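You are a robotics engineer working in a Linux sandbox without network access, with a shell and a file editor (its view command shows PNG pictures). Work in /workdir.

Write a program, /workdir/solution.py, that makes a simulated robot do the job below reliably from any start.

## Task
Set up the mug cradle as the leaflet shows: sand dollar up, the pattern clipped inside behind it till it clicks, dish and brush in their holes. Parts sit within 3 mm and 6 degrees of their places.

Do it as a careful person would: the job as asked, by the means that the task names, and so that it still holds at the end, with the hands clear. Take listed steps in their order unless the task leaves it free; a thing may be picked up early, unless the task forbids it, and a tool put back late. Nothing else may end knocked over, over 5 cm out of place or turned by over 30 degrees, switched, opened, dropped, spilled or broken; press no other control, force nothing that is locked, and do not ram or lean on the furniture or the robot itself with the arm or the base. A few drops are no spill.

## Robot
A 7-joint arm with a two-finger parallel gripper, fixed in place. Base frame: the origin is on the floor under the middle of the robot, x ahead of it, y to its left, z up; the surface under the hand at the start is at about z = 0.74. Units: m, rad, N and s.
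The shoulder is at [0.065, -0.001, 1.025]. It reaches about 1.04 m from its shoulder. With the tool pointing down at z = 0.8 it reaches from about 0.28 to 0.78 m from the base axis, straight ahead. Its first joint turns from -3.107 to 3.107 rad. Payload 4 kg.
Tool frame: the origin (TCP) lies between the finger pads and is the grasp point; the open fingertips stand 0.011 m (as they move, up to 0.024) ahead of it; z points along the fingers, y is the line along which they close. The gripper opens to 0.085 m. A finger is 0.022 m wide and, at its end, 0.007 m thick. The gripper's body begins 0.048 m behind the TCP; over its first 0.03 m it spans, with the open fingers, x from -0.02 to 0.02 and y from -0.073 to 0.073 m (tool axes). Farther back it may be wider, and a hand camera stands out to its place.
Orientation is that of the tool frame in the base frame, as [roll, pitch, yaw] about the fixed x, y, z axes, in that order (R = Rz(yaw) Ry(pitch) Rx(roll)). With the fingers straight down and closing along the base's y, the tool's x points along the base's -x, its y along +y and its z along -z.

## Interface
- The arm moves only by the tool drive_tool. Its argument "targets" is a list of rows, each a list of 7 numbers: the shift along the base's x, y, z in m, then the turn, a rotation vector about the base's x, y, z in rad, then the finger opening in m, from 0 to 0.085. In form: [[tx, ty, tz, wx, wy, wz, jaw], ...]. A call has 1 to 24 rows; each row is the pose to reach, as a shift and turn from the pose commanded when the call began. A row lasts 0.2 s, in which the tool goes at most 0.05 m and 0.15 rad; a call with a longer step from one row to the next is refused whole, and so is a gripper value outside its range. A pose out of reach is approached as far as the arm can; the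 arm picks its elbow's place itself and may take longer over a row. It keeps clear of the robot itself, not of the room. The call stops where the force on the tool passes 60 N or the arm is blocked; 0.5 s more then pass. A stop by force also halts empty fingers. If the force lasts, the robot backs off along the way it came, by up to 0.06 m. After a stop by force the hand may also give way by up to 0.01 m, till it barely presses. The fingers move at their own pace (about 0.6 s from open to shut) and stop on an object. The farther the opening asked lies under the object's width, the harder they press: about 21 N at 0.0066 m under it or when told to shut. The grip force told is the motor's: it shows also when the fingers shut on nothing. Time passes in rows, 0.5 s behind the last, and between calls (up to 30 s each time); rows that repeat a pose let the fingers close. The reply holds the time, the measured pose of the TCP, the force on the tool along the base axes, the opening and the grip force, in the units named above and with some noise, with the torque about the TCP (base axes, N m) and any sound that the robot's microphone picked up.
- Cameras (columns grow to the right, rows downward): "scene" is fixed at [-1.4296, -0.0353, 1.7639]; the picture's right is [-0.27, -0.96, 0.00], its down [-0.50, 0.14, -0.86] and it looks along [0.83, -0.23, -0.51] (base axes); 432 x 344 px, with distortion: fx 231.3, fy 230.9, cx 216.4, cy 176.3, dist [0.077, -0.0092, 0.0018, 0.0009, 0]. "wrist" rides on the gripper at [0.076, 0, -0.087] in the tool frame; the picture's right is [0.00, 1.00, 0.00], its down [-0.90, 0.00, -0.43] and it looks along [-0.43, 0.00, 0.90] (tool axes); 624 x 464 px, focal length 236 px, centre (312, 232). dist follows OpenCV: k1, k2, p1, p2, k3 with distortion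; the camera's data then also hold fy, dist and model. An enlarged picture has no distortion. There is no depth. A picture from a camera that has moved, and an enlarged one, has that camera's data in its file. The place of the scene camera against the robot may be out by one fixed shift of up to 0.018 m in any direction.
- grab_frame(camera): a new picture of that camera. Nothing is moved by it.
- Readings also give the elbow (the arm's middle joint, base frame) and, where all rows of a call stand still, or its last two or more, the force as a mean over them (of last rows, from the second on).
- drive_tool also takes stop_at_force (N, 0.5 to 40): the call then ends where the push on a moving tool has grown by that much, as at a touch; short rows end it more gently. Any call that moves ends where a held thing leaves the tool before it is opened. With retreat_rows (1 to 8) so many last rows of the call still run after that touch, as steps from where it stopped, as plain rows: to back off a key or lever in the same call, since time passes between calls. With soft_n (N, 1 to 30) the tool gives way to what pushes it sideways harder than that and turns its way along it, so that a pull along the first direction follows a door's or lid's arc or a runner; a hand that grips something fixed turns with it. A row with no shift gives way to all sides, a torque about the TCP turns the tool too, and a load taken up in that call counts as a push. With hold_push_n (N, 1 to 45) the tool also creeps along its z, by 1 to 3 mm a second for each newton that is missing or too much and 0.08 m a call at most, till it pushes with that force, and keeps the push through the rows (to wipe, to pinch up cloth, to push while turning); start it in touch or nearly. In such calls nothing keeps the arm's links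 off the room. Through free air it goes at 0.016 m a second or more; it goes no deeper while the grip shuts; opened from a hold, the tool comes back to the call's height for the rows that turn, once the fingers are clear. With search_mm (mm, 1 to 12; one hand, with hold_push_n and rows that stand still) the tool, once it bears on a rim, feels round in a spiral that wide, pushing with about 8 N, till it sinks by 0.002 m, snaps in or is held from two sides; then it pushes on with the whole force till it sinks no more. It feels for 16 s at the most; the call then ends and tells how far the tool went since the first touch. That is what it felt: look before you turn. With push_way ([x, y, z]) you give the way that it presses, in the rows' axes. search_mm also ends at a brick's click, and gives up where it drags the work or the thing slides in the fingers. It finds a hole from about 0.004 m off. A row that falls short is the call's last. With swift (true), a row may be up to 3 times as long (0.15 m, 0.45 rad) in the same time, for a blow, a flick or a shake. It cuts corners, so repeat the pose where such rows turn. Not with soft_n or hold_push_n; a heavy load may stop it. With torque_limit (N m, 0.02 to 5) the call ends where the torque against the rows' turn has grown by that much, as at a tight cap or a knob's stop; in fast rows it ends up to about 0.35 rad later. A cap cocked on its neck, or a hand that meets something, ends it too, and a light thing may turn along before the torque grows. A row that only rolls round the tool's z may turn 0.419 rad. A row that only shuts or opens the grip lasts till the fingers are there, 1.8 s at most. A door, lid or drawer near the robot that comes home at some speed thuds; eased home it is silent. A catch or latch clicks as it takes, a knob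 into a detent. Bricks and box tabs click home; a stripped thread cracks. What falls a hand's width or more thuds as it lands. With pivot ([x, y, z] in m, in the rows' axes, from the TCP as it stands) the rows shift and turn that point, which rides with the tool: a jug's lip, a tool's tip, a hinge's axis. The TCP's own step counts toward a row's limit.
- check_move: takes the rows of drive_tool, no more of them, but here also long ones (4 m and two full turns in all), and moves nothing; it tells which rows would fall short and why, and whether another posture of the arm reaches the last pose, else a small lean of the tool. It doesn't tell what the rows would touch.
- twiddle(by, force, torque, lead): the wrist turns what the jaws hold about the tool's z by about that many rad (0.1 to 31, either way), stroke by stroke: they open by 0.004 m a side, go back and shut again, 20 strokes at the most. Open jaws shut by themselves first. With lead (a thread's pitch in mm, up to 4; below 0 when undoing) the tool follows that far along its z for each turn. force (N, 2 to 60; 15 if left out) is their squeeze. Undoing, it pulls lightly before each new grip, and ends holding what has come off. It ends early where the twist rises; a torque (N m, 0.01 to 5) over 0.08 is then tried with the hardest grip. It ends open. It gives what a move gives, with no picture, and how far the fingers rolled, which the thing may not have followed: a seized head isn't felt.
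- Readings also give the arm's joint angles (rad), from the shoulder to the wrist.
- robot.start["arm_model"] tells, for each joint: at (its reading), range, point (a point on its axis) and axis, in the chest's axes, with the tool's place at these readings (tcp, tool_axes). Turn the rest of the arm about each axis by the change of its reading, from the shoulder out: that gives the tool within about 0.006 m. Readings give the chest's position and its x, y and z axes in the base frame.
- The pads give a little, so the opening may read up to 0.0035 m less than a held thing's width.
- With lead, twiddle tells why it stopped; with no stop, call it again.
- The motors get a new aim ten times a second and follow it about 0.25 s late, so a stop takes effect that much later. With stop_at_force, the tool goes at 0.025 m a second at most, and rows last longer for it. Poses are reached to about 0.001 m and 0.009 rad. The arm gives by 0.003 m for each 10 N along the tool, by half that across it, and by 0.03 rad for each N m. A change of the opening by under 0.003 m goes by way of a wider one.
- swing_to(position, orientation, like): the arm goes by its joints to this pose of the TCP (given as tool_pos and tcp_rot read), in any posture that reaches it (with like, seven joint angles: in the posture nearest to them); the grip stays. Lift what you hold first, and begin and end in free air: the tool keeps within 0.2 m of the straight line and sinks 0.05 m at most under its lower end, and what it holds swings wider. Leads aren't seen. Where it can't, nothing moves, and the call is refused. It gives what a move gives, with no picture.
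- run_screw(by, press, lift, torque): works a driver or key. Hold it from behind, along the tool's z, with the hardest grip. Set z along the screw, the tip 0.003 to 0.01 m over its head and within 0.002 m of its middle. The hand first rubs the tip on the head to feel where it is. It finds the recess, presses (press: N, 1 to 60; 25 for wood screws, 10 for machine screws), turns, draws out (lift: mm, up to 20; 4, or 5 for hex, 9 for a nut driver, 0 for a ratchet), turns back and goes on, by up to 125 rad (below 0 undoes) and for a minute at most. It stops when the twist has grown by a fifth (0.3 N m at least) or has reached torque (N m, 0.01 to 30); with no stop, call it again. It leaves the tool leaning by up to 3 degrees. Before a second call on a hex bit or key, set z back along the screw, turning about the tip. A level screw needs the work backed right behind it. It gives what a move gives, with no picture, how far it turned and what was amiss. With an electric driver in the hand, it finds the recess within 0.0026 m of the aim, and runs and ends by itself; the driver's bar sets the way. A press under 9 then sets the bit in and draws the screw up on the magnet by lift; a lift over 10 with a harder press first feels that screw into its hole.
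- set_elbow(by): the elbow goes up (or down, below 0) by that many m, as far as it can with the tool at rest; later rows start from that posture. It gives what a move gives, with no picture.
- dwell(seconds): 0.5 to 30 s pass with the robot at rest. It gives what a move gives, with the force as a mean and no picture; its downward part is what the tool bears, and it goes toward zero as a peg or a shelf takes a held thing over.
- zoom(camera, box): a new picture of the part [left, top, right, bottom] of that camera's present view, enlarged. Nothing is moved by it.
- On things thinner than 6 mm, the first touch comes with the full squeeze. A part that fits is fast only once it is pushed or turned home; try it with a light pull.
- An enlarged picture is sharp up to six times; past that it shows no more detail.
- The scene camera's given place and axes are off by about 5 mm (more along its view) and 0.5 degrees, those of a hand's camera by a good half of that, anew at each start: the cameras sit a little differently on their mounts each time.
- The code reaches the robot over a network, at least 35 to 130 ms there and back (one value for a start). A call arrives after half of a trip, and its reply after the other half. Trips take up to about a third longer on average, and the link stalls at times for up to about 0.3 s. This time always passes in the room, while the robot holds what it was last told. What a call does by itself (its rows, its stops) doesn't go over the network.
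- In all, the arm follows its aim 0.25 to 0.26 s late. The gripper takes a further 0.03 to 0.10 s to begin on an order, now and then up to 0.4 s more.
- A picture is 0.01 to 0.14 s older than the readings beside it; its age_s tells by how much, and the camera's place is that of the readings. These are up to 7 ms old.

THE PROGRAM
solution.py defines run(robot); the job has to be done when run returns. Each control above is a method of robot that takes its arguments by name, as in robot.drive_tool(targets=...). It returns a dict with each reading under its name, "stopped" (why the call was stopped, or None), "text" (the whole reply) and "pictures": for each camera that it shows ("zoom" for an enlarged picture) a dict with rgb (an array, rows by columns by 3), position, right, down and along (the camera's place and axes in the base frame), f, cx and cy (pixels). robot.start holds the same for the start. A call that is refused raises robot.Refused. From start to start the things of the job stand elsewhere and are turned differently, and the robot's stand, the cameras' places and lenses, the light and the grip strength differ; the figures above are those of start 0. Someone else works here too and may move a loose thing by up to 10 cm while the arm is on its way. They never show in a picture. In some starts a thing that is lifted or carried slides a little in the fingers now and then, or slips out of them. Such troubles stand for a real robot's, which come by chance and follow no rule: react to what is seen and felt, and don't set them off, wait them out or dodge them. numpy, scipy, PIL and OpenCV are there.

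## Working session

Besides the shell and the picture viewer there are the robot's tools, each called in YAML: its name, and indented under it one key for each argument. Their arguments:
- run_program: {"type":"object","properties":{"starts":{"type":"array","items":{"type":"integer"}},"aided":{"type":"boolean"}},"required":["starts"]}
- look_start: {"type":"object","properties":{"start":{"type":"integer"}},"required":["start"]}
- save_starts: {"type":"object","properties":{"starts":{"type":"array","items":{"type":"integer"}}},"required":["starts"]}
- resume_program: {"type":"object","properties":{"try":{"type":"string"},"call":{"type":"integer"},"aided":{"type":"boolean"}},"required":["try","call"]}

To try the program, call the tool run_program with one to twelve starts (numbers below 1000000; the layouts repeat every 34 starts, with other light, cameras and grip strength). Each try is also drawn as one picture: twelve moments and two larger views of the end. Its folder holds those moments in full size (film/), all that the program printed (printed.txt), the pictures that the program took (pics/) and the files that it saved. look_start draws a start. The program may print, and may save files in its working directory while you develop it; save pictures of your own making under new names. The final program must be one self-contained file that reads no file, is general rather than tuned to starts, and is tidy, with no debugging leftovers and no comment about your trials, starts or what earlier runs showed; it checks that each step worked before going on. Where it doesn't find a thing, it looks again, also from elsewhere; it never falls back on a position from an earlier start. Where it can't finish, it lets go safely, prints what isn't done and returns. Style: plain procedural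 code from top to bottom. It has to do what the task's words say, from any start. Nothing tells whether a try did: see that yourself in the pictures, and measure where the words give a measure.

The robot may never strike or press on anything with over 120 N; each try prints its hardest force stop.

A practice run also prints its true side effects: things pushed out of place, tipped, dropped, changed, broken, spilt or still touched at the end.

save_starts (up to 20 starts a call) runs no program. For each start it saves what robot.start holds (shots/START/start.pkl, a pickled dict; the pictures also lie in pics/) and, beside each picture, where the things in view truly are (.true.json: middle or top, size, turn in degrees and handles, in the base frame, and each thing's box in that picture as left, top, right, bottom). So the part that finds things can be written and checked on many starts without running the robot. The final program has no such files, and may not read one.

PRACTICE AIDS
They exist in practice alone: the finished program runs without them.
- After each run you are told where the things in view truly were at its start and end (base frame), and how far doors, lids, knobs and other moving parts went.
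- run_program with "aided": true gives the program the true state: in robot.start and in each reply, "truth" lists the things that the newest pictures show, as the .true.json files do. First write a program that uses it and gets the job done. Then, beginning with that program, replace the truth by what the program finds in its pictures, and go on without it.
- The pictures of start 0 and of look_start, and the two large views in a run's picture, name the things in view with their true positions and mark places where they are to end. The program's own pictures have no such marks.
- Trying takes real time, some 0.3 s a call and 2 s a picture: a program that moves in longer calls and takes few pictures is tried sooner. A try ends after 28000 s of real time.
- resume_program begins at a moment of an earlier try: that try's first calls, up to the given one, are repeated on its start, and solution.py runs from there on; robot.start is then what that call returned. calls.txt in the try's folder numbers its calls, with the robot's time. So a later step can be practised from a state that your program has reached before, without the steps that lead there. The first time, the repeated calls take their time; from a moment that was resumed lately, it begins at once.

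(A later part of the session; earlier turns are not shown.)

```bash
cd /workdir && cat src/10* src/20* src/30* src/40* src/50*
```

```text
"""Sets up the glass painting cradle: saddles, pegs, mug, pattern clip, dish and brush.

Poses are 4 x 4 matrices in the robot's base frame; lengths are in metres.
"""
from collections import namedtuple
from functools import cache

import cv2
import numpy as np
from scipy.ndimage import gaussian_filter1d
from scipy.spatial import ConvexHull
from scipy.spatial.transform import Rotation

MM = 0.001
DEG = np.pi / 180
X, Y, Z = np.eye(3)
TABLE = 0.74
WIDE = 0.085
MOST_TRIES = 10
MAST = np.array([[(-0.075, 0.145, 0.7), (-0.025, 0.195, 1.6)], [(-0.06, 0.07, 1.49), (0.05, 0.27, 1.62)]])

Grip = namedtuple("Grip", "cost pose width opening")
state = {}


class Trouble(Exception):
    """A step did not work out."""


# ---------------------------------------------------------------- geometry

def unit(v):
    return v / (np.linalg.norm(v, axis=-1, keepdims=True) + 1e-12)


def ramp(value, low, high):
    return np.clip((value - low) / (high - low), 0, 1)


def shift(v):
    pose = np.eye(4)
    pose[:3, 3] = v
    return pose


def turn(rotvec):
    pose = np.eye(4)
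    pose[:3, :3] = cv2.Rodrigues(np.asarray(rotvec, float))[0]
    return pose


def rotvec_of(pose):
    return Rotation.from_matrix(pose[:3, :3]).as_rotvec()


def frame(origin, z, x):
    """The pose at origin with the given z axis and its x axis as near to x as can be."""
    z = unit(np.asarray(z, float))
    x = unit(x - z * (x @ z))
    pose = shift(origin)
    pose[:3, :3] = np.column_stack([x, np.cross(z, x), z])
    return pose


def inverse(pose):
    return np.linalg.inv(pose)


def apply(pose, points):
    return np.asarray(points) @ pose[:3, :3].T + pose[:3, 3]


def heading(angle):
    return np.stack([np.cos(angle), np.sin(angle), np.zeros_like(angle)], -1)


def bearing(v):
    return np.arctan2(v[1], v[0])


def angle_between(a, b):
    return np.arccos(np.clip(unit(a) @ unit(b), -1, 1))


def gap(a, b):
    """Distance and angle between two poses."""
    return np.linalg.norm(a[:3, 3] - b[:3, 3]), np.linalg.norm(rotvec_of(inverse(a) @ b))


def ring(radius, z, count=36):
    return heading(np.arange(count) * 2 * np.pi / count) * radius + Z * z


def box(xs, ys, zs):
    return np.array([[x, y, z] for x in xs for y in ys for z in zs], float)


def box_distances(boxes, points):
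    """For each box, given by its low and high corner, the distance to the nearest of the points."""
    outside = np.maximum(np.maximum(boxes[:, None, 0] - points, points - boxes[:, None, 1]), 0)
    return np.sqrt(np.min(np.sum(outside ** 2, 2), 1))


def lathe(profile):
    """The points of a round convex body from (radius, height) pairs in mm."""
    return np.vstack([ring(r, z) for r, z in profile]) * MM


# ---------------------------------------------------------------- the kit

KINDS = {"rear saddle": "saddle", "front saddle": "saddle", "foot peg": "peg", "handle peg": "peg",
         "mug": "mug", "clip": "clip", "dish": "dish", "brush": "brush",
         "clipped mug": "clipped mug", "clip stand": "stand"}
PARTS = list(KINDS)[:8]
MUGS = ("mug", "clipped mug")
RODS = ("peg", "brush")

# The cradle's frame lies in the middle of the base's top face; the mug's mouth faces +x.
BASE_HALF = np.array([134.6, 104.6]) * MM
BASE_THICK = 20 * MM
BOARD_THICK = 18 * MM
STAND_HEIGHT = 98.3 * MM
WOOD = np.array([213, 165, 112])
HOLE_DEPTH = 10 * MM
SLOT_HALF = np.array([6.7, 60.6]) * MM
HOLES = {name: np.array([x, y, 0]) * MM for name, x, y in (
    ("rear saddle", -52, -12), ("front saddle", -0.1, -12), ("foot peg", -92, -12),
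    ("handle peg", -17.6, 77.5), ("dish", 87.8, -49.9), ("brush", 97.8, 60))}
BORES = {"peg": 8.6 * MM, "dish": 25.7 * MM, "brush": 6.8 * MM}

# The mug's frame lies in its foot, with x to the handle and y to the sand dollar.
RIM_RADIUS = 54.4 * MM
MUG_HEIGHT = 94.3 * MM
TAPER = 5 * DEG
HANDLE = np.array([[x, 0, z] for x, z in ((57, 80), (65, 83), (75, 84), (84, 78), (90, 67), (89.5, 55),
                                          (85, 44), (77, 35), (67, 29), (55, 25))]) * MM
# Half outlines of the sand dollar and the pattern card: the way round the wall, and the depth under the rim.
EMBLEM = np.array([(0, 58), (7, 55.3), (14, 50), (20, 42.5), (21.2, 38), (20.5, 29), (17.5, 22), (14, 16.5)]) * MM
CARD = np.array([(0, 61.5), (26.5, 61.5), (29.4, 3.6), (9, 3.6)]) * MM

# The clip's frame lies under its block, with y to the card's hollow side; this is its place on the mug.
CLIP_SEAT = shift([0, RIM_RADIUS, MUG_HEIGHT]) @ turn(Z * np.pi)
# It goes on a little high and tipped, so that its card guides the rim in between its legs.
CLIP_ENTRY = shift(-Y * 2.2 * MM) @ turn(X * 3 * DEG)
SEATS = {name: shift(middle - Z * HOLE_DEPTH) for name, middle in HOLES.items()}
SEATS["mug"] = SEATS["clipped mug"] = frame(np.array([-83.4, -12, 72.3]) * MM, [np.cos(7 * DEG), 0, np.sin(7 * DEG)], Y)

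# Each shape is a list of convex pieces, with z up as the part stands on its board.
HORN = np.array([[x, y, z] for x in (-5.9, 5.9)
                 for y, z in ((0, 0), (59.7, 0), (59.7, 66.5), (52.1, 66.5), (0, 14.3))]) * MM
BLOCK = np.vstack([(np.array([6, 5.4, 7]) + 2 * unit(box((0, 1), (0, 1), (0, 1))[1:])) * corner + Z * 9
                   for corner in box((-1, 1), (-1, 1), (-1, 1))]) * MM
LOOP = np.vstack([HANDLE + Y * 5 * MM, HANDLE - Y * 5 * MM])
SHAPES = {
    "saddle": [HORN, HORN * [1, -1, 1]],
    "peg": [lathe([(6.3, 0), (7.9, 1.6), (7.9, 81), (6.3, 82.6)])],
    "mug": [lathe([(30, 0), (44, 9), (49.5, 22), (56, 94.3)]), LOOP],
    "clip": [BLOCK, box((-7.5, 7.5), (-5.5, -3.3), (1, -9.3)) * MM],
    "dish": [lathe([(25, 0), (25, 24)])],
    "brush": [lathe([(6, 0), (6, 85), (5.5, 102)]), lathe([(4, 124), (4.7, 133), (3.6, 142), (0.6, 150)])],
    "stand": [box((-12, 12), (-2, 2), (0, -80)) * MM],
}
SHAPES["clipped mug"] = SHAPES["mug"] + [apply(CLIP_SEAT, BLOCK)]
# These pieces take up room but are not of the part's colour.
TRIMS = {"clip": [np.vstack([box((-28, 28), (11, 16), (-4, -62)), box((-8, 8), (3,), (-4, -62))]) * MM],
         "brush": [lathe([(5.4, 102), (4.4, 124)])]}
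WIDTHS = {"saddle": 0.012, "peg": 0.016, "mug": 0.006, "clip": 0.016, "clipped mug": 0.016, "dish": 0.05, "brush": 0.012}
OPENINGS = {"saddle": 0.036, "peg": 0.045, "mug": 0.025, "clip": 0.04, "clipped mug": 0.04, "dish": 0.072, "brush": 0.045}
# How many turns about its z leave a part looking the same.
SYMMETRY = {"saddle": 2, "peg": 18, "mug": 1, "clip": 1, "clipped mug": 1, "dish": 18, "brush": 18}
# How a loose part may rest: the height of its frame over the table, and its tilt about x.
RESTS = {kind: [shift(Z * height * MM) @ turn(X * tilt * DEG) for height, tilt in rests] for kind, rests in {
    "saddle": [(6, 0), (18, 0)], "peg": [(6, 0), (18, 0)], "brush": [(6, 0), (18, 0)], "mug": [(18, 0), (0, 0)],
    "dish": [(18, 0), (10, 0), (0, 0)], "clip": [(98.2, -5.7), (79.4, 2), (61.4, 2)],
    "clipped mug": [(18, 0), (0, 0)]}.items()}
# How a part is set down to be gripped anew, and where the base has room for that.
STOPOVERS = {kind: shift(Z * height * MM) @ turn(X * 90 * DEG) @ shift(-Z * middle * MM)
             for kind, height, middle in (("saddle", 59.7, 33), ("peg", 7.9, 41), ("brush", 6, 75), ("dish", 25, 12))}
FREE_PLACES = np.array([(52, 25, 0), (-95, 62, 0), (45, -62, 0)]) * MM
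# A peg, or the brush's handle, turned end for end.
REVERSED = {kind: shift(Z * length * MM) @ turn(X * np.pi) for kind, length in (("peg", 82.6), ("brush", 102))}


def body(kind):
    return SHAPES[kind] + TRIMS.get(kind, [])


def middle_of(kind):
    points = np.vstack(SHAPES[kind])
    return (points.min(0) + points.max(0)) / 2


def depth_outside(pieces, points):
    """How far points lie outside a shape; below zero inside it."""
    planes = [ConvexHull(piece).equations for piece in pieces]
    return np.min([(points @ p[:, :3].T + p[:, 3]).max(1) for p in planes], 0)


def lattice(pieces, spacing, margin):
    """Evenly spaced points through the box round a shape."""
    low, high = np.vstack(pieces).min(0) - margin, np.vstack(pieces).max(0) + margin
    return box(*[np.linspace(a, b, int((b - a) / spacing) + 2) for a, b in zip(low, high)])


@cache
def surface_points(kind):
    """Points spread over a part, and closely along a saddle's notch, to keep the arm clear of it."""
    points = lattice(body(kind), 9 * MM, 0)
    notch = [np.linspace(horn[k + 4], horn[k + 3], 20) for horn in SHAPES["saddle"] for k in (0, 5)]
    return np.vstack([points[abs(depth_outside(body(kind), points) + 2 * MM) < 2.5 * MM]] + notch * (kind == "saddle")
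                     + [piece[::3] if len(piece) > 30 else piece for piece in body(kind)])


def wall_edges(half, radius):
    """Points round a figure on a wall with that radius at the rim, directions out of it, and the wall's normals."""
    length = np.r_[0, np.cumsum(np.linalg.norm(np.diff(half, axis=0), axis=1))]
    half = np.column_stack([np.interp(np.arange(0.7 * MM, length[-1], 1.5 * MM), length, column) for column in half.T])
    way, depth = np.vstack([half[::-1] * [-1, 1], half]).T
    radius = radius - depth * TAPER
    facing = heading(np.pi / 2 - way / radius)
    points = facing * radius[:, None] + Z * (MUG_HEIGHT - depth[:, None])
    return points, unit(np.cross(facing, np.gradient(points, axis=0))), facing


# ---------------------------------------------------------------- the arm

def forward(joints):
    """The tool's pose, and a point on each joint's axis with that axis."""
    model = state["arm"]
    chain, points, axes = state["chest"], [], []
    for point, axis, angle in zip(model["point"], model["axis"], joints - model["at"]):
        points.append(apply(chain, point))
        axes.append(chain[:3, :3] @ axis)
        link = turn(axis * angle)
        link[:3, 3] = point - link[:3, :3] @ point
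        chain = chain @ link
    return chain @ model["tool"], np.array(points), np.array(axes)


def solve_joints(pose, seed):
    """Joint angles near the seed that reach the pose, or None."""
    low, high = state["arm"]["range"].T
    weight = np.array([1, 1, 0.4, 1, 1, 1, 1])
    joints = np.array(seed, float)
    for _ in range(40):
        tool, points, axes = forward(joints)
        error = np.r_[pose[:3, 3] - tool[:3, 3], 0.3 * rotvec_of(pose @ inverse(tool))]
        if np.linalg.norm(error) < 0.3 * MM:
            return joints
        jacobian = np.vstack([np.cross(axes, tool[:3, 3] - points).T, 0.3 * axes.T]) * weight
        step = weight * (jacobian.T @ np.linalg.solve(jacobian @ jacobian.T + 1e-4 * np.eye(6), error))
        joints = np.clip(joints + step * min(1, 0.5 / abs(step).max()), low + 0.08, high - 0.08)
    return None


def strain(joints):
    """How near a posture is to the joints' ends, a low elbow, a straight wrist or the robot's own mast."""
    low, high = state["arm"]["range"].T
    points = forward(joints)[1]
    room = box_distances(MAST, np.vstack([points[2], np.linspace(points[3], points[5], 5), points[6]])).min()
    return (np.sum(((2 * joints - low - high) / (high - low)) ** 8) + joints[2] ** 2 + np.exp(-(joints[5] / 0.3) ** 2)
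            + (max(0.1 - room, 0) / 0.035) ** 2)


def postures(pose):
    """The elbow-up postures that reach a pose, the easiest first."""
    wrist = pose[:3, 3] - 0.31 * pose[:3, 2] - state["shoulder"]
    bend = np.arccos(np.clip((wrist @ wrist - 0.421 ** 2 - 0.314 ** 2) / (2 * 0.421 * 0.314), -0.8, 0.98))
    lean = angle_between(wrist, Z) - np.arctan2(0.314 * np.sin(bend), 0.421 + 0.314 * np.cos(bend))
    seed = np.array([bearing(wrist), lean, 0, bend, 0, 0, 0])
    tool, _, axes = forward(seed)
    local = frame(np.zeros(3), axes[4], np.cross(axes[5], axes[4]))
    a, b, c = Rotation.from_matrix((inverse(local) @ pose @ inverse(tool) @ local)[:3, :3]).as_euler("ZYZ")
    c *= np.sign(axes[4] @ axes[6])
    found = []
    for angles in ([a, b, c], [a + np.pi, -b, c + np.pi]):
        seed[4:] = (np.array(angles) + np.pi) % (2 * np.pi) - np.pi
        joints = solve_joints(pose, seed)
        if joints is not None:
            found.append(joints)
    return sorted(found, key=strain)


def eased(tool):
    """The pose, leaned about its TCP as far as is needed to keep the elbow bent."""
    axis = unit(np.cross(Z, tool[:3, :3].T @ (tool[:3, 3] - state["shoulder"])))
    for _ in range(25):
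        if np.linalg.norm(apply(tool, -0.31 * Z) - state["shoulder"]) > 0.724:
            tool = tool @ turn(axis * DEG)
    return tool


def note(reply):
    """Keeps the readings of a reply."""
    tool = shift(reply["tool_pos"])
    tool[:3, :3] = Rotation.from_euler("xyz", reply["tcp_rot"]).as_matrix()
    state.update(tool=tool, joints=np.array(reply["joint angles"]), opening=reply["opening"],
                 force=np.array(reply.get("mean force", reply["contact_force"])))
    sound = str(reply.get("heard"))
    if "snap" in sound or "pop" in sound:
        state["clicked"] = sound.rfind("snap") > sound.rfind("pop")
    return reply


def check_hold(reply):
    name = state["held"]
    if name and (reply["opening"] < state["way"]["grip"].width * 0.5 or "left the tool" in reply["text"]):
        state["seen"][name] = state["tool"] @ state["grip"]
        state["lost"].add(name)
        state.update(held=None, aim=state["tool"] if reply["stopped"] else state["aim"])
        raise Trouble(f"the {name} slipped out of the fingers")


def point_of_stop(poses):
    """The commanded pose after a stop: on the line of the rows, as far along as the tool got."""
    fine = [pose for a, b in zip(poses, poses[1:]) for pose in line(a, b, 0.5 * MM)]
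    nearest = min(fine, key=lambda pose: gap(pose, state["tool"]) @ np.array([1, 0.1]))
    return nearest if gap(nearest, state["tool"]) @ np.array([1, 0.1]) < 4 * MM else state["tool"]


def drive(robot, poses, **options):
    """Drives the tool through the poses, one to a row; ends early where a call is stopped."""
    for first in range(0, len(poses), 24):
        part, aim = poses[first:first + 24], state["aim"]
        rows = [np.r_[p[:3, 3] - aim[:3, 3], rotvec_of(p @ inverse(aim)), state["jaw"]].tolist() for p in part]
        reply = note(robot.drive_tool(targets=rows, **options))
        astray = reply["stopped"] or "out of reach" in reply["text"]
        state["aim"] = point_of_stop([aim] + part) if astray else part[-1]
        check_hold(reply)
        if astray:
            break
    return reply


def line(start, end, step=0.04):
    """Poses along the straight way from start to end."""
    distance, angle = gap(start, end)
    count = max(1, int(np.ceil(max(distance / step, angle / 0.13))))
    twist = rotvec_of(inverse(start) @ end)
    return [shift((end[:3, 3] - start[:3, 3]) * k) @ start @ turn(twist * k) for k in np.arange(1, count + 1) / count]


def move(robot, pose, step=0.04, **options):
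    return drive(robot, line(state["aim"], pose, step), **options)


def arrive(robot, pose, step=0.02):
    """Moves in free air and lets the arm come to rest."""
    return drive(robot, line(state["aim"], pose, step) + [pose] * 2)


def feel(robot, pose, force=5, step=0.005):
    """Moves until the pose is reached or something is touched; tells whether it was."""
    return bool(move(robot, pose, step, stop_at_force=force)["stopped"])


def true_aim(pose):
    """The pose to ask for so that the tool, with the error that it has now, reaches one close by."""
    return state["aim"] @ inverse(state["tool"]) @ pose


def set_jaw(robot, opening, rows=2):
    state["jaw"] = opening
    return drive(robot, [state["aim"]] * rows)


def begin(robot):
    start = robot.start
    model = {key: np.array(start["arm_model"][key], float) for key in ("at", "range", "point", "axis", "tcp", "tool_axes")}
    model["axis"] = unit(model["axis"])
    model["tool"] = frame(model["tcp"], model["tool_axes"][2], model["tool_axes"][0])
    axes = np.array(start["chest axes"], float)
    state.clear()
    state.update(arm=model, chest=frame(start["chest position"], axes[2], axes[0]), jaw=WIDE, table=TABLE,
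                 seen={}, lost=set(PARTS), held=None, clicked=False, tries=dict.fromkeys(KINDS, 0),
                 misses=[], cleared=[], boards=np.zeros((0, 3)))
    state["shoulder"] = apply(state["chest"], [*model["point"][0, :2], model["point"][1, 2]])
    note(start)
    state["aim"] = state["tool"]
    picture = start["pictures"].get("wrist") or robot.grab_frame(camera="wrist")["pictures"]["wrist"]
    state["lens"] = {"f": picture["f"], "centre": np.array([picture["cx"], picture["cy"]]),
                     "size": np.array(picture["rgb"].shape[1::-1])}
    state["eye"] = inverse(state["tool"]) @ frame(picture["position"], picture["along"], np.array(picture["right"]))


# ---------------------------------------------------------------- the hand camera

def project(view, points, eye=None):
    """Where points of the base frame lie in a picture."""
    local = apply(inverse(view["tool"] @ (state["eye"] if eye is None else eye)), points)
    return view["f"] * local[..., :2] / np.maximum(local[..., 2:], 0.005) + view["centre"]


def on_level(view, pixels, height):
    """Where the rays through the pixels meet a level plane."""
    camera = view["tool"] @ state["eye"]
    flat = (np.asarray(pixels, float) - view["centre"]) / view["f"]
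    rays = flat @ camera[:3, :2].T + camera[:3, 2]
    return camera[:3, 3] + rays * (height - camera[2, 3]) / np.minimum(rays[..., 2:], -1e-3)


def sample(image, pixels):
    pixels = pixels.astype(np.float32)
    return cv2.remap(image, pixels[..., 0], pixels[..., 1], cv2.INTER_LINEAR)


def silhouette(view, pieces, pose):
    """The mask that convex pieces cover in a picture."""
    mask = np.zeros(view["rgb"].shape[:2], np.uint8)
    for piece in pieces:
        pixels = np.clip(project(view, apply(pose, piece)), -1e4, 1e4)
        cv2.fillConvexPoly(mask, cv2.convexHull(np.round(pixels * 8).astype(np.int32)), 1, shift=3)
    return mask


def fingertip(opening):
    """How far the fingertips stand ahead of the TCP."""
    return -0.033 + np.sqrt(0.057 ** 2 - (opening / 2 - 0.006) ** 2)


def hand_pieces(opening):
    """The pieces of the gripper that show in its own pictures."""
    half, tip = opening / 2, fingertip(opening)
    finger = [box((-0.0115, 0.0115), (half - 0.001, half + 0.007), (tip - 0.04, tip - 0.0022)),
              box((-0.0115, 0.0115), (half, half + 0.0125), (tip - 0.04, tip - 0.011)),
              np.vstack([box((-0.016, 0.016), (half, half + 0.03), (tip - 0.04,)),
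                         box((-0.021, 0.021), (half - 0.003, half + 0.034), (tip - 0.052,)),
                         box((-0.021, 0.021), (0.005, 0.075), (-0.085,))])]
    return finger + [piece * [1, -1, 1] for piece in finger] + [box((-0.03, 0.03), (-0.035, 0.035), (-0.09, -0.06))]


def make_view(picture, tool, opening):
    view = {"rgb": cv2.GaussianBlur(picture["rgb"].astype(np.float32), (0, 0), 0.7), "tool": tool,
            "f": picture["f"], "centre": np.array([picture["cx"], picture["cy"]]) - 0.5}
    view["free"] = 1 - silhouette(view, hand_pieces(opening), tool).astype(np.float32)
    return view


def snap(robot, points=None):
    """Takes a picture with the hand camera, enlarged round the points if any are given."""
    if points is None:
        picture = robot.grab_frame(camera="wrist")["pictures"]["wrist"]
    else:
        size = state["lens"]["size"]
        pixels = np.clip(project({**state["lens"], "tool": state["tool"]}, points), 0, size)
        half = size / 2 * np.clip(np.max((np.ptp(pixels, axis=0) + 12) / size), 0.2, 1)
        middle = np.clip((pixels.min(0) + pixels.max(0)) / 2, half, size - half)
        window = [int(round(v)) for v in (*(middle - half), *(middle + half))]
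        picture = robot.zoom(camera="wrist", box=window)["pictures"]["zoom"]
    return make_view(picture, state["tool"], state["opening"])


def uncovered(view, skip=()):
    """The view with all known things masked out, but for the named ones and the mug's clear handle."""
    poses = {**state["seen"], **({state["held"]: view["tool"] @ state["grip"]} if state["held"] else {})}
    hidden = np.zeros(view["free"].shape, np.uint8)
    for name, pose in poses.items():
        if name not in skip and name not in state["lost"] and apply(inverse(view["tool"] @ state["eye"]), pose[:3, 3])[2] > 0.04:
            hidden |= silhouette(view, [piece for piece in body(KINDS[name]) if piece is not LOOP], pose)
    return {**view, "free": view["free"] * (1 - hidden)}


def image_normals(view, points, tangents, outward):
    """The pixels of edge points, and the edges' outward normals in the picture."""
    pixels = project(view, points)
    normals = unit(project(view, points + 1e-4 * tangents) - pixels)[:, ::-1] * [1, -1]
    side = np.sum(normals * (project(view, points + 1e-4 * outward) - pixels), 1)
    return pixels, normals * np.where(side < 0, -1, 1)[:, None]


def search_edges(view, points, pixels, normals, reach, response, least):
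    """Looks along each normal for the peak of a response; gives the matches as a dict."""
    if not len(points):
        return {"view": view, "points": points, "normals": normals, "visible": 0, "pixels": pixels}
    offsets = np.arange(-reach - 4, reach + 4.01, 0.25)
    track = pixels[:, None] + offsets[None, :, None] * normals[:, None]
    score = response(track)[:, 16:-16]
    offsets = offsets[16:-16]
    peak = np.argmax(score * (1 - 0.4 * (offsets / reach) ** 2), 1)
    rows = np.arange(len(peak))
    for _ in range(4):
        peak = np.clip(peak, 1, len(offsets) - 2)
        around = score[rows[:, None], peak[:, None] + [-1, 0, 1]]
        summit, peak = peak, peak + np.argmax(around, 1) - 1
    before, at, after = around.T
    found = offsets[summit] + 0.125 * (after - before) / np.maximum(2 * at - before - after, 1e-6)
    visible = sample(view["free"], track[:, 8:-8]).min(1) > 0.99
    good = visible & (at > least) & (summit == peak)
    return {"view": view, "points": points[good], "normals": normals[good], "visible": int(visible.sum()),
            "pixels": (pixels + found[:, None] * normals)[good]}


def match_edges(view, pose, edges, colour, reach):
    """Matches edges, given as points, directions in which a colour grows (or any changes), and their faces' normals."""
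    points, outward, facing = edges
    outward, facing = outward @ pose[:3, :3].T, facing @ pose[:3, :3].T
    pixels, normals = image_normals(view, apply(pose, points), np.cross(outward, facing), outward)

    def growth(track):
        change = 4 * gaussian_filter1d(sample(view["rgb"], track), 1.6, axis=1, order=1)
        return np.linalg.norm(change, axis=2) if colour is None else change @ colour

    return search_edges(view, points, pixels, normals, reach, growth, 3)


def misfit(matches, pose, eye=None):
    """How far, in pixels, the model's edges lie from the matched ones."""
    return np.concatenate([np.sum((project(m["view"], apply(pose, m["points"]), eye) - m["pixels"]) * m["normals"], 1)
                           for m in matches])


def robust_fit(residual, values, spread, scale):
    """Gauss-Newton with outlier weights; spread is how far each value may be expected from zero."""
    for _ in range(5):
        error = residual(values)
        jacobian = np.column_stack([(residual(values + 1e-5 * e) - error) / 1e-5 for e in np.eye(len(values))]) * spread
        weight = 0.25 / (scale ** 2 + error ** 2)
        normal = jacobian.T @ (jacobian * weight[:, None]) + np.eye(len(values))
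        values = values - spread * np.linalg.solve(normal, jacobian.T @ (weight * error) + values / spread)
    return values


def nudge(values):
    return shift(values[:3]) @ turn(values[3:6])


def agreement(matches, pose, within=1.0):
    """The share of the visible model edges that were found where the pose puts them."""
    return np.sum(abs(misfit(matches, pose)) < within) / max(sum(m["visible"] for m in matches), 20)


# ---------------------------------------------------------------- finding the cradle base

def rectangle_edges(middle, half, spacing):
    points, normals = [], []
    for across, along, (a, b) in ((X, Y, half), (Y, X, half[::-1])):
        for side in (-1, 1):
            for t in np.linspace(-b + 3 * MM, b - 3 * MM, max(5, int(2 * b / spacing))):
                points.append(middle + side * a * across + t * along)
                normals.append(side * across)
    return np.array(points), np.array(normals)


@cache
def base_edges():
    """The edges of the base's top face, with directions towards the bright wood."""
    points, normals = rectangle_edges(np.zeros(3), BASE_HALF, 8 * MM)
    edges = [(points, -normals)]
    for name, middle in HOLES.items():
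        bore = BORES.get(KINDS[name])
        edges.append((middle + ring(bore, 0, 24), ring(1, 0, 24)) if bore else rectangle_edges(middle, SLOT_HALF, 5 * MM))
    return np.vstack([e[0] for e in edges]), np.vstack([e[1] for e in edges]), Z


def level_grid(middle, half, cell):
    steps = np.arange(-round(half / cell), round(half / cell) + 1) * cell
    return middle + steps[None, :, None] * X + steps[:, None, None] * Y


def woodiness(rgb):
    return ramp((rgb[..., 0] - rgb[..., 2]) / (rgb[..., 0] + 10), 0.15, 0.3)


def spot_base(view):
    """The likeliest pose of the base in a picture, and its score up to 1."""
    cell, half = 2.5 * MM, 72
    middle = on_level(view, [view["rgb"].shape[1] / 2, view["rgb"].shape[0] / 3], state["table"] + BASE_THICK)
    ground = level_grid(middle, 0.55, cell)
    pixels = project(view, ground)
    rgb, free = sample(view["rgb"], pixels), sample(view["free"], pixels) > 0.99
    wood = woodiness(rgb) * free
    disc = cv2.getStructuringElement(cv2.MORPH_ELLIPSE, (11, 11))
    grey = rgb[..., :2].mean(2)
    closed = cv2.morphologyEx(grey, cv2.MORPH_CLOSE, disc)
    dark = np.clip((closed - grey) / (closed + 10), 0, 0.3) * cv2.morphologyEx(wood, cv2.MORPH_CLOSE, disc) * free
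    x, y = np.meshgrid(*[np.arange(-half, half + 1) * cell] * 2)
    face = ((abs(x) < BASE_HALF[0]) & (abs(y) < BASE_HALF[1])).astype(np.float32)
    cuts = np.zeros_like(face)
    for name, (a, b, _) in HOLES.items():
        if KINDS[name] == "saddle":
            cuts += (abs(x - a) < SLOT_HALF[0]) & (abs(y - b) < SLOT_HALF[1])
        elif name != "dish":
            cuts += 3 * (np.hypot(x - a, y - b) < BORES[KINDS[name]])
    cuts = (cuts / cuts.sum() - face / face.sum()) / 0.3
    best = (-1, None)
    for degrees in range(0, 360, 4):
        spin = cv2.getRotationMatrix2D((half, half), -degrees, 1)
        score = (cv2.matchTemplate(dark, cv2.warpAffine(cuts, spin, cuts.shape), cv2.TM_CCORR)
                 * cv2.matchTemplate(wood, cv2.warpAffine(face / face.sum(), spin, cuts.shape), cv2.TM_CCORR))
        _, top, _, (column, row) = cv2.minMaxLoc(score)
        if top > best[0]:
            best = (top, shift(ground[row + half, column + half]) @ turn(Z * degrees * DEG))
    return best[1], best[0]


def fit_base(views, pose, reaches=(6, 4, 2, 1.5), calibrate=False):
    """Refines the base's pose; with calibrate also its height and the camera's place on the hand."""
    spread = np.r_[0.02, 0.02, 0.1 * MM if calibrate else 1e-6, 1e-6, 1e-6, 0.1,
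                   np.repeat([4 * MM, 0.01], 3) * (1 if calibrate else 1e-4)]
    values, eye = np.zeros(12), state["eye"]
    for reach in reaches:
        matches = [match_edges(view, pose @ nudge(values), base_edges(), [0.8, 0.4, -0.2], reach) for view in views]
        values = robust_fit(lambda v: misfit(matches, pose @ nudge(v), eye @ nudge(v[6:])), values, spread, reach / 5)
        if calibrate:
            state["eye"] = eye @ nudge(values[6:])
    return pose @ nudge(values), agreement(matches, pose @ nudge(values))
```

```bash
cd /workdir && cat src/55* src/56* src/65*
```

```text
# ---------------------------------------------------------------- fitting parts to pictures

def likeness(kind, rgb):
    """How well colours suit a kind of part, from 0 to 1."""
    r, g, b = np.moveaxis(rgb * state["gain"] + 1, -1, 0)
    if kind == "saddle":
        return ramp(r, 150, 115) * ramp((r - g) / r, 0.1, 0.2) * ramp((r - g) / r, 0.56, 0.48)
    if kind == "peg":
        return ramp((r - g) / r, 0.3, 0.42) * ramp(r - g, 35, 55) * ramp((g - b) / r, 0.3, 0.22)
    green = (g - r) / np.maximum(b - r, 1)
    if kind == "clip":
        return ramp((b - r) / b, 0.15, 0.35) * ramp(b - g, 3, 12) * ramp(green, 0.55, 0.45)
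    handle = ramp((b - r) / b, 0.04 + r / 1500, 0.08 + r / 600) * ramp(b - g, -3, 4) * ramp(green, 0.32, 0.42)
    return np.maximum(handle, ramp((r - b) / r, 0.62, 0.74) * ramp((g - b) / r, 0.22, 0.3))


def outline(view, pieces, pose):
    """Points of a shape that lie on its outline in a picture, their pixels and outward normals."""
    hulls, points, normals, owner = [], [], [], []
    for number, piece in enumerate(pieces):
        pixels = np.clip(project(view, apply(pose, piece)), -3e3, 3e3).astype(np.float32)
        order = cv2.convexHull(pixels, returnPoints=False).ravel()
        order = np.r_[order, order[0]]
        sides = np.diff(pixels[order], axis=0)
        outward = unit(sides[:, ::-1] * [1, -1])
        length = np.r_[0, np.cumsum(np.linalg.norm(sides, axis=1))]
        place = np.interp(np.linspace(0, length[-1], 140, endpoint=False), length, np.arange(len(order)))
        side, part = np.minimum(place.astype(int), len(sides) - 1), (place % 1)[:, None]
        points.append(piece[order[side]] * (1 - part) + piece[order[side + 1]] * part)
        normals.append(outward[side])
        owner.append(np.full(len(side), number))
        hulls.append((outward, np.sum(outward * pixels[order[:-1]], 1)))
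    points, normals, owner = np.vstack(points), np.vstack(normals), np.concatenate(owner)
    pixels = project(view, apply(pose, points))
    keep = np.ones(len(points), bool)
    for number, (outward, offset) in enumerate(hulls):
        keep &= (owner == number) | (((pixels + 2 * normals) @ outward.T - offset).max(1) > 0)
    return points[keep], pixels[keep], normals[keep]


def match_outline(view, kind, pose, reach, floor):
    points, pixels, normals = outline(view, SHAPES[kind], pose)
    shown = apply(pose, points)[:, 2] > floor
    if kind == "brush":
        shown &= abs(points[:, 2] - 113 * MM) > 13 * MM
    if kind == "clip":
        shown &= (points[:, 2] > 12 * MM) | (towards_camera(view, pose, points)[:, 2] < (0.985 if state["held"] == kind else 0.93))

    def colour_edge(track):
        rgb = sample(view["rgb"], track)
        like = likeness(kind, rgb)
        change = 4 * np.linalg.norm(gaussian_filter1d(rgb, 1.6, axis=1, order=1), axis=2)
        gate = np.roll(like, 10, 1) * (1 - 0.8 * np.roll(like, -12, 1))
        return change * cv2.dilate(gate, np.ones((1, 7)))

    return search_edges(view, points[shown], pixels[shown], normals[shown], reach, colour_edge, 3)


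def match_rim(view, pose, reach):
    """Matches the mug's rim, which shows as a thin dark line."""
    points, radial = ring(RIM_RADIUS, MUG_HEIGHT, 120), ring(1, 0, 120) @ pose[:3, :3].T
    pixels, normals = image_normals(view, apply(pose, points), np.cross(radial, pose[:3, 2]), radial)
    width = np.median(abs(np.sum((project(view, apply(pose, points) + 2.6 * MM * radial) - pixels) * normals, 1)))
    sigma = np.clip(width / 2.2, 0.8, 3) * 4

    def dark_line(track):
        return sigma ** 2 * gaussian_filter1d(np.log(sample(view["rgb"], track).mean(2) + 20), sigma, axis=1, order=2)

    shown = towards_camera(view, pose, points)[:, 2] > 0.3
    return search_edges(view, points[shown], pixels[shown], normals[shown], reach, dark_line, 0.04)


def towards_camera(view, pose, points):
    """Directions from points of a part to the camera, in the part's frame."""
    return unit((inverse(pose) @ view["tool"] @ state["eye"])[:3, 3] - points)


def match_emblem(view, pose, reach):
    """Matches the white sand dollar on the mug."""
    points, outward, facing = wall_edges(EMBLEM + [0, 0.7 * MM], 55.7 * MM)
    shown = np.sum(towards_camera(view, pose, points) * facing, 1) > 0.3
    return match_edges(view, pose, (points[shown], outward[shown], facing[shown]), [-1, 0, 0], reach)


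def match_card(view, pose, reach):
    """Matches the edges of the clip's card and of the black sand dollar on it."""
    view = {**view, "free": view["free"] * (1 - silhouette(view, SHAPES["clip"], pose))}
    back, matches = inverse(CLIP_SEAT), []
    for figure, colour in ((CARD, None), (EMBLEM, [1, 0, 0])):
        points, outward, facing = wall_edges(figure, 51.4 * MM)
        edges = apply(back, points), outward @ back[:3, :3].T, facing @ back[:3, :3].T
        matches.append(match_edges(view, pose, edges, colour, reach))
    return matches


def match_ferrule(view, pose, reach):
    """Matches the two ends of the brush's steel band."""
    points, facing = lathe([(5.4, 102), (4.2, 124)]), np.vstack([ring(1, 0)] * 2)
    shown = np.sum(towards_camera(view, pose, points) * facing, 1) > 0.4
    return match_edges(view, pose, (points[shown], Z * np.ones((shown.sum(), 1)), facing[shown]), [1, 0, -1], reach)


def match_part(view, kind, pose, reach, floor):
    if kind in MUGS:
        return [match_rim(view, pose, reach), match_emblem(view, pose, reach)]
    if kind == "dish":
        return [match_edges(view, pose, (ring(radius * MM, 24 * MM, 60), ring(side, 0, 60), Z), [0, 0, 1], reach)
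                for radius, side in ((22.1, 1), (24.9, -1))]
    details = match_card(view, pose, reach) if kind == "clip" else [match_ferrule(view, pose, reach)] * (kind == "brush")
    return [match_outline(view, kind, pose, reach, floor)] + details


def fit_part(views, kind, pose, spread, pivot=None, reaches=(14, 8, 4, 2.5)):
    """Refines a part's pose and gives its agreement; spread is the leeway (mm, degrees) in the pivot's axes."""
    middle = pose @ shift(np.vstack(SHAPES[kind]).mean(0))
    pivot = middle if pivot is None else pivot
    local, values = inverse(pivot) @ pose, np.zeros(6)
    spread = np.array(spread) * np.repeat([MM, DEG], 3) + 1e-6
    floor = state["table"] + (BASE_THICK + MM) * (pose[2, 2] > 0.7)
    grain = max(1, np.mean([0.3 * MM * view["f"] / gap(view["tool"] @ state["eye"], middle)[0] for view in views]))
    for reach in np.array(reaches) * grain:
        matches = [m for view in views for m in match_part(view, kind, pose, reach, floor)]
        values = robust_fit(lambda v: misfit(matches, pivot @ nudge(v) @ local), values, spread, reach / 4)
        pose = pivot @ nudge(values) @ local
    return pose, agreement(matches, pose, 1.5 * grain)


# ---------------------------------------------------------------- finding loose parts

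@cache
def marks(kind):
    """Points that should show a part's look, and points near it that should not."""
    if kind in ("mug", "dish"):
        radius, height = (RIM_RADIUS, MUG_HEIGHT) if kind == "mug" else (23.5 * MM, 24 * MM)
        return ring(radius, height, 48), ring(radius + 8 * MM, height, 48)
    points = np.random.default_rng(0).permutation(lattice(SHAPES[kind], 3 * MM, 10 * MM))
    depth = depth_outside(SHAPES[kind], points)
    return points[depth < -MM][:60], points[(depth > 4 * MM) & (depth < 10 * MM)][:90]


def evidence(view, kind, ground):
    """How much each point of a level grid looks like the part."""
    pixels = project(view, ground)
    rgb = sample(view["rgb"], pixels)
    disc = cv2.getStructuringElement(cv2.MORPH_ELLIPSE, (5, 5))
    if kind == "mug":
        like = ramp(cv2.morphologyEx(np.log(rgb.mean(2) + 20), cv2.MORPH_BLACKHAT, disc), 0.03, 0.25)
    elif kind == "dish":
        like = ramp(cv2.morphologyEx(np.log(rgb[..., 2] + 20), cv2.MORPH_TOPHAT, disc), 0.02, 0.15)
    else:
        like = likeness(kind, rgb)
    return np.where(sample(view["free"], pixels) > 0.99, like, np.float32(0.3))


def spot(views, kind, rest, middle, half):
    """The place near middle where a part, resting in the given way, suits all views best, with its score."""
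    cell, layer = 2 * MM, 5 * MM
    inside, outside = (apply(rest, points) for points in marks(kind))
    points, centre = np.vstack([inside, outside]), inside.mean(0)
    weights = np.r_[np.full(len(inside), 1 / len(inside)), np.full(len(outside), -1 / len(outside))]
    border = int(np.linalg.norm((points - centre)[:, :2], axis=1).max() / cell) + 2
    ground = level_grid(np.r_[middle[:2], state["table"] + centre[2]], half + border * cell, cell)
    levels = np.round((points[:, 2] - centre[2]) / layer).astype(int)
    volume = {k: np.sort([evidence(view, kind, ground + Z * k * layer) for view in views], 0)[:-1].mean(0) for k in set(levels)}
    size, best = len(ground) - 2 * border, (-np.inf, None)
    turns = 360 if abs(rest[2, 2]) < 0.7 else 180 if kind == "saddle" else 1
    for degrees in range(0, turns, 5):
        spin = turn(Z * degrees * DEG) @ shift(-centre)
        cells = np.round(apply(spin, points)[:, :2] / cell).astype(int) + border
        score = sum(w * volume[k][y:y + size, x:x + size] for w, k, (x, y) in zip(weights, levels, cells))
        _, top, _, (column, row) = cv2.minMaxLoc(score)
        if top > best[0]:
            best = (top, shift(ground[row + border, column + border]) @ spin @ rest)
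    return best


def spot_fallen(views, kind, middle, half):
    """Poses near middle, however tilted, in which a part suits all views best."""
    random = np.random.default_rng(0)
    inside, outside = marks(kind)
    points, centre = np.vstack([inside, outside]), inside.mean(0)
    weights = np.r_[np.full(len(inside), 1 / len(inside)), np.full(len(outside), -0.7 / len(outside))]
    images = [np.where(view["free"] > 0.99, likeness(kind, view["rgb"]), np.float32(0.3)) for view in views]

    def looks(spots):
        return np.array([sample(image, project(view, spots)) for view, image in zip(views, images)])

    def score(places, turns):
        spots = places[:, None] + (points - centre) @ turns.transpose(0, 2, 1)
        each = looks(spots) @ weights
        sunk = np.maximum(state["table"] - spots[:, :len(inside), 2].min(1), 0)
        return (each.mean(0) + each.min(0)) / 2 - 20 * sunk

    ground = level_grid(np.r_[middle[:2], state["table"]], half, 4 * MM)
    space = np.vstack([ground + Z * height * MM for height in range(5, 100, 6)])
    seeds = space.reshape(-1, 3)[np.argsort(-looks(space).sum(0).ravel() - 0.3 * random.random(space.size // 3))[:1500]]
    places, turns = np.repeat(seeds, 6, 0), Rotation.random(6 * len(seeds), random).as_matrix()
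    keep = np.argsort(-score(places, turns))[:200]
    places, turns = places[keep], turns[keep]
    scores = score(places, turns)
    for stride in np.geomspace(8 * MM, 0.5 * MM, 160):
        new_places = places + random.normal(0, stride, places.shape)
        new_turns = Rotation.from_rotvec(random.normal(0, 40 * stride, places.shape)).as_matrix() @ turns
        new_scores = score(new_places, new_turns)
        better = new_scores > scores
        places[better], turns[better], scores[better] = new_places[better], new_turns[better], new_scores[better]
    found = []
    for k in np.argsort(-scores):
        pose = frame(places[k], turns[k, :, 2], turns[k, :, 0]) @ shift(-centre)
        if len(found) < 4 and all(gap(pose, other)[0] > 0.015 for other in found):
            found.append(pose)
    return found


def face_handle(views, pose):
    """Turns a standing mug's pose to its handle, which shows beside the mug as a narrow band with two edges."""
    angles, score = np.arange(720) * 0.5 * DEG, 0
    arch = np.column_stack([np.interp(np.arange(0.5, 8.5, 0.2), np.arange(len(HANDLE)), column) for column in HANDLE.T])
    spine = arch[:, 0, None] * heading(angles)[:, None] + arch[:, 2, None] * Z
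    for view in views:
        across = unit(np.cross(np.gradient(spine, axis=1), towards_camera(view, pose, spine))) * MM
        free, shown, edges = view["free"] * (1 - silhouette(view, SHAPES["mug"][:1], pose)), True, 1
        for side in (-1, 1):
            pixels = [project(view, apply(pose, spine + across * side * out)) for out in (4.5, 7, 10)]
            edge, near, far = (np.log(sample(view["rgb"], track) + 20) for track in pixels)
            shown &= sample(free, pixels[2]) > 0.99
            edges *= np.clip(np.linalg.norm(edge - near, axis=2) - 1.2 * np.linalg.norm(far - near, axis=2), 0, 0.17)
        mean = np.sum(np.sqrt(edges) * shown, 1) / (shown.sum(1) + 8)
        score += np.sqrt(gaussian_filter1d(mean, 1.5, mode="wrap") + 0.003)
    return pose @ turn(Z * angles[np.argmax(score)])


def refine(views, kind, pose):
    """Fits a part that was spotted; the clip is tried facing every way."""
    if kind == "mug":
        pose, share = fit_part(views, kind, pose, (5, 5, 0.5, 0.2, 0.2, 0))
        return face_handle(views, pose), share
    if kind == "clip":
        block = shift(apply(pose, Z * 9 * MM))
        guesses = [block @ turn(Z * degrees * DEG) @ inverse(block) @ pose for degrees in range(0, 360, 30)]
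        return max((fit_part(views, kind, guess, (3, 3, 1, 1, 1, 15)) for guess in guesses), key=lambda fit: fit[1])
    spin = 5 * (kind == "saddle")
    (pose, share), leaning = (fit_part(views, kind, pose, (5, 5, 5, lean, lean, spin)) for lean in (0, 5))
    if leaning[1] > share + 0.12:
        return leaning
    levels = [BASE_THICK, BASE_THICK - HOLE_DEPTH] if over_base(pose) else [0] + [rest[2, 3] for rest in RESTS[kind]]
    rise = min((state["table"] + level - pose[2, 3] for level in levels), key=abs)
    if abs(rise) < 3 * MM:
        pose = fit_part(views, kind, shift(Z * rise) @ pose, (3, 3, 0, 0, 0, spin))[0]
    return pose, share


def upright(pose):
    return pose[2, 2] > 0.97


def fallen_fits(views, name, middle, half):
    """Fits of a part that may lie any way; a rod gets a level x axis."""
    kind, fits = KINDS[name], []
    guesses = [state["seen"][name]] + spot_fallen(views, kind, middle, half)
    for guess in guesses + [guess @ REVERSED[kind] for guess in guesses if kind == "brush"]:
        pose, share = fit_part(views, kind, guess, (5, 5, 5, 8, 8, 8))
        if kind in RODS:
            pose = frame(pose[:3, 3], pose[:3, 2], np.cross(Z, pose[:3, 2]))
        if share > 0.55 and apply(pose, np.vstack(SHAPES[kind]))[:, 2].min() > state["table"] - 4 * MM:
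            fits.append((pose @ REVERSED[kind] if kind == "peg" and pose[2, 2] < 0 else pose, share - 0.1))
    return fits


def seated_fits(views, name):
    """Fits of the mug or the clip in the cradle, where it may have slid or rolled."""
    axis = seat_of("mug")
    guesses = [axis @ shift(Z * ahead * MM) @ turn(Z * roll * DEG) @ inverse(axis) @ seat_of(name)
               for ahead in (0, 8, 16) for roll in (0, -12, 12, -30, 30)]
    fits = [fit_part(views, KINDS[name], guess, (2, 2, 5, 3, 3, 8)) for guess in guesses]
    return [fit for fit in fits if fit[1] > 0.5]


def detect(views, name, middle, half):
    """Looks for a part near middle; notes its pose and tells whether it was found."""
    kind, fits = KINDS[name], []
    views = [uncovered(view, [other for other in KINDS if other == name or KINDS[other] != kind]) for view in views]
    spots = sorted((spot(views, kind, rest, middle, half) for rest in RESTS[kind]), key=lambda found: -found[0])
    for score, guess in spots[:2]:
        if score > 0.25:
            pose, share = refine(views, kind, guess)
            fits += [(pose, share + score - spots[0][0])] * bool(share > 0.45)
    if name in state["seen"] and kind in ("saddle", "peg", "brush"):
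        fits += fallen_fits([uncovered(view, [name]) for view in views], name, middle, half)
    if name in state["seen"] and kind in (*MUGS, "clip"):
        fits += seated_fits(views, name)
    for pose, share in sorted(fits, key=lambda f: -f[1])[:1]:
        dbg("detect", name, pose, share)
    if fits:
        state["seen"][name] = max(fits, key=lambda fit: fit[1])[0]
        state["lost"].discard(name)
    return bool(fits)


# ---------------------------------------------------------------- looking round

def base_corners():
    return apply(state["base"], box((-0.15, 0.15), (-0.12, 0.12), (0,)))


def part_corners(name, pose, margin=0.015):
    points = np.vstack(body(KINDS[name]))
    return apply(pose, box(*zip(points.min(0) - margin, points.max(0) + margin)))


def area(middle, half):
    return np.r_[middle[:2], state["table"]] + np.vstack([ring(half, 0), ring(half, 0.11)])


def look_round(robot, middle, height, points, up=Z):
    """Three pictures of the points: from either side of the middle and from that high over it."""
    side = np.cross(Z, heading(bearing(middle)))
    side *= 1 if (state["tool"][:3, 3] - middle) @ side > 0 else -1
    views = []
    for lean in (1, 0, -1):
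        offset = 0.6 * lean * side + (0.1 - 0.5 * abs(lean)) * heading(bearing(middle)) + up
        look_from(robot, middle + height * offset, middle)
        views.append(snap(robot, points))
    return views


def overview(robot, middle):
    """A wide picture from high up, with the row of boards running across it."""
    look_from(robot, middle - 0.1 * heading(bearing(middle)) + 0.48 * Z, middle, 0)
    return snap(robot)


def first_sight(robot):
    """Looks for the cradle base until it is seen; gives a wide picture with the base in its middle."""
    first = bearing(state["tool"][:3, 3])
    guesses = [heading(first + degrees * DEG) * 0.55 + Z * (TABLE + BASE_THICK) for degrees in (0, -35, 35, -70, 70)]
    pose, score = spot_base(snap(robot))
    for guess in [pose[:3, 3]] * (score > 0.5) + guesses:
        state.update(middle=guess, back=heading(bearing(guess)))
        view = overview(robot, guess)
        pose, share = fit_base([view], spot_base(view)[0])
        dbg("first sight", score, pose, share)
        if share > 0.55:
            state.update(base=pose, middle=pose[:3, 3], back=heading(bearing(pose[:3, 3])))
            return view if np.linalg.norm(pose[:3, 3] - guess) < 0.06 else overview(robot, pose[:3, 3])
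    raise Trouble("the cradle base is nowhere in sight")


def note_row():
    """The row of boards tells where the leaflet leans."""
    ends = [[state["seen"][name][:3, 3] for name in names if name in state["seen"]] for names in (PARTS[:4], PARTS[4:])]
    if all(ends):
        first, second = (np.mean(end, 0) for end in ends)
        back = unit(np.cross(first - second, Z))
        state.update(middle=np.r_[(first + second)[:2] / 2, TABLE + BASE_THICK], back=back * np.sign(back @ state["back"]))


def survey(robot):
    """Finds the base, from it the camera's true place on the hand, and the parts on the boards beside it."""
    first_sight(robot)
    middle, side = state["middle"], np.cross(Z, state["back"])
    boards = {way: middle + 0.32 * way * side + 0.02 * state["back"] for way in (-1, 1)}
    base_views = [snap(robot, base_corners())]
    board_views = {way: [snap(robot, area(board, 0.22))] for way, board in boards.items()}
    for way, board in boards.items():
        look_from(robot, middle + 0.14 * way * side + 0.28 * Z, middle, -way * 80 * DEG)
        base_views.append(snap(robot, base_corners()))
        look_from(robot, board - 0.06 * heading(bearing(board)) + 0.38 * Z, board, 0)
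        base_views.append(snap(robot, base_corners()))
        board_views[way].append(snap(robot, area(board, 0.22)))
    state["base"], share = fit_base(base_views, state["base"], (14, 10, 7, 4, 2, 1.5), calibrate=True)
    dbg("base", state["base"], share, state["eye"])
    if share < 0.6:
        raise Trouble("the pictures of the cradle base do not agree")
    wood = apply(state["base"], level_grid(np.zeros(3), 0.09, 0.01))
    colour = np.median(sample(base_views[0]["rgb"], project(base_views[0], wood)), (0, 1))
    state["gain"] = (WOOD / colour).astype(np.float32)
    for name in PARTS:
        for way in (1, -1) if KINDS[name] in ("saddle", "peg") else (-1, 1):
            if detect(board_views[way], name, boards[way], 0.22):
                break
    note_row()


def recheck(views, middle):
    """Looks anew for the wooden parts round a place that are no longer as they were last seen."""
    for name in PARTS[:4]:
        pose = state["seen"].get(name)
        if pose is not None and np.linalg.norm(pose[:2, 3] - middle[:2]) < 0.15 and not mug_in_cradle():
            if fit_part([uncovered(view, [name]) for view in views], KINDS[name], pose, (1, 1, 1, 2, 2, 2))[1] < 0.4:
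                state["lost"].add(name)
                detect(views, name, middle, 0.2)


def find(robot, name):
    """Looks for a part, first round its last place and then all over the table."""
    side = np.cross(Z, state["back"]) * (1 if name in PARTS[:4] else -1)
    places = [state["middle"] + aside * side + behind * state["back"]
              for aside, behind in ((0.32, 0.04), (-0.32, 0.04), (0, 0), (0.55, -0.1), (-0.55, -0.1), (0, -0.15))]
    if name in state["seen"]:
        last = state["seen"][name][:3, 3]
        places = sorted(places + [last], key=lambda place: np.linalg.norm(place - last))
    state["lost"].add(name)
    set_jaw(robot, OPENINGS[KINDS[name]])
    for place in places:
        place = np.r_[place[:2], state["table"] + 0.04]
        views = look_round(robot, place, 0.33, area(place, 0.2))
        if detect(views, name, place, 0.2):
            return recheck(views, place)
    raise Trouble(f"the {name} is nowhere in sight")


def note_boards(views, middle):
    """Notes the tops of the boards round a fallen part, to keep the fingers off them."""
    ground, votes = level_grid(np.r_[middle[:2], state["table"] + BOARD_THICK], 0.12, 4 * MM), 0
    for view in map(uncovered, views):
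        pixels = project(view, ground)
        wood = woodiness(sample(view["rgb"], pixels) * state["gain"]) > 0.99
        votes = votes + (sample(view["free"], pixels) > 0.99) * np.where(wood, 1, -2)
    tops = cv2.morphologyEx(np.uint8(votes > 0), cv2.MORPH_OPEN, np.ones((3, 3)))
    state["boards"] = np.vstack([ground[tops > 0], ground[tops > cv2.erode(tops, None)] - Z * BOARD_THICK * 0.6])


def study(robot, name):
    """Takes a close look at a loose part, from the side on which the mug does not hide it."""
    pose = state["seen"][name]
    middle = apply(pose, marks(KINDS[name])[0].mean(0))
    points = area(middle, 0.11) if name == "mug" else part_corners(name, pose, 0.025 if upright(pose) else 0.05)
    away = (middle - apply(seat_of("mug"), middle_of("mug"))) * [1, 1, 0]
    views = look_round(robot, middle, 0.22, points, Z + 0.5 * unit(away) * (mug_in_cradle() and np.linalg.norm(away) < 0.15))
    if not detect(views, name, middle, 0.05):
        state["lost"].add(name)
        raise Trouble(f"the {name} is not where it was")
    if not upright(state["seen"][name]):
        note_boards(views, middle)


def note_clip_stand():
    """The clip hangs on a steel tongue, or stands on its card and leans on that tongue."""
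    clip = state["seen"]["clip"]
    hung = clip[2, 3] > state["table"] + STAND_HEIGHT - 8 * MM
    top = clip[:3, 3] - clip[:3, 1] * (0 if hung else 9.5 * MM)
    state["seen"].setdefault("clip stand", frame([*top[:2], state["table"] + STAND_HEIGHT], Z, clip[:3, 0]))


def over_base(pose):
    return np.all(abs(apply(inverse(state["base"]), pose[:3, 3])[:2]) < BASE_HALF)


def move_base(pose):
    """Notes a new pose of the base, and of the parts that it carries."""
    for name, part in state["seen"].items():
        if over_base(part):
            state["seen"][name] = pose @ inverse(state["base"]) @ part
    state["base"] = pose


def track_base(views):
    """Tells whether the base is where expected, as far as it shows; pictures from well above also correct its pose."""
    views, edges = [uncovered(view) for view in views], apply(state["base"], base_edges()[0][None])
    if sum(sample(view["free"], project(view, edges)).sum() for view in views) < 40:
        return True
    steep = max(towards_camera(view, state["base"], np.zeros(3))[2] for view in views) > 0.75
    pose, share = fit_base(views, state["base"], (6, 4, 2, 1.5) if steep else (2, 1.5))
    dbg("track base", steep, inverse(state["base"]) @ pose, share)
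    if steep and share > 0.5:
        move_base(pose)
    return share > 0.5


def find_base(robot):
    middle = state["base"][:3, 3]
    views = look_round(robot, middle, 0.38, area(middle, 0.28))
    guesses = [state["base"]] + [spot_base(view)[0] for view in views]
    pose, share = max((fit_base(views, guess, (10, 6, 4, 2, 1.5)) for guess in guesses), key=lambda fit: fit[1])
    dbg("find base", pose, share)
    if share < 0.35:
        raise Trouble("the cradle base is nowhere in sight")
    move_base(pose)
```

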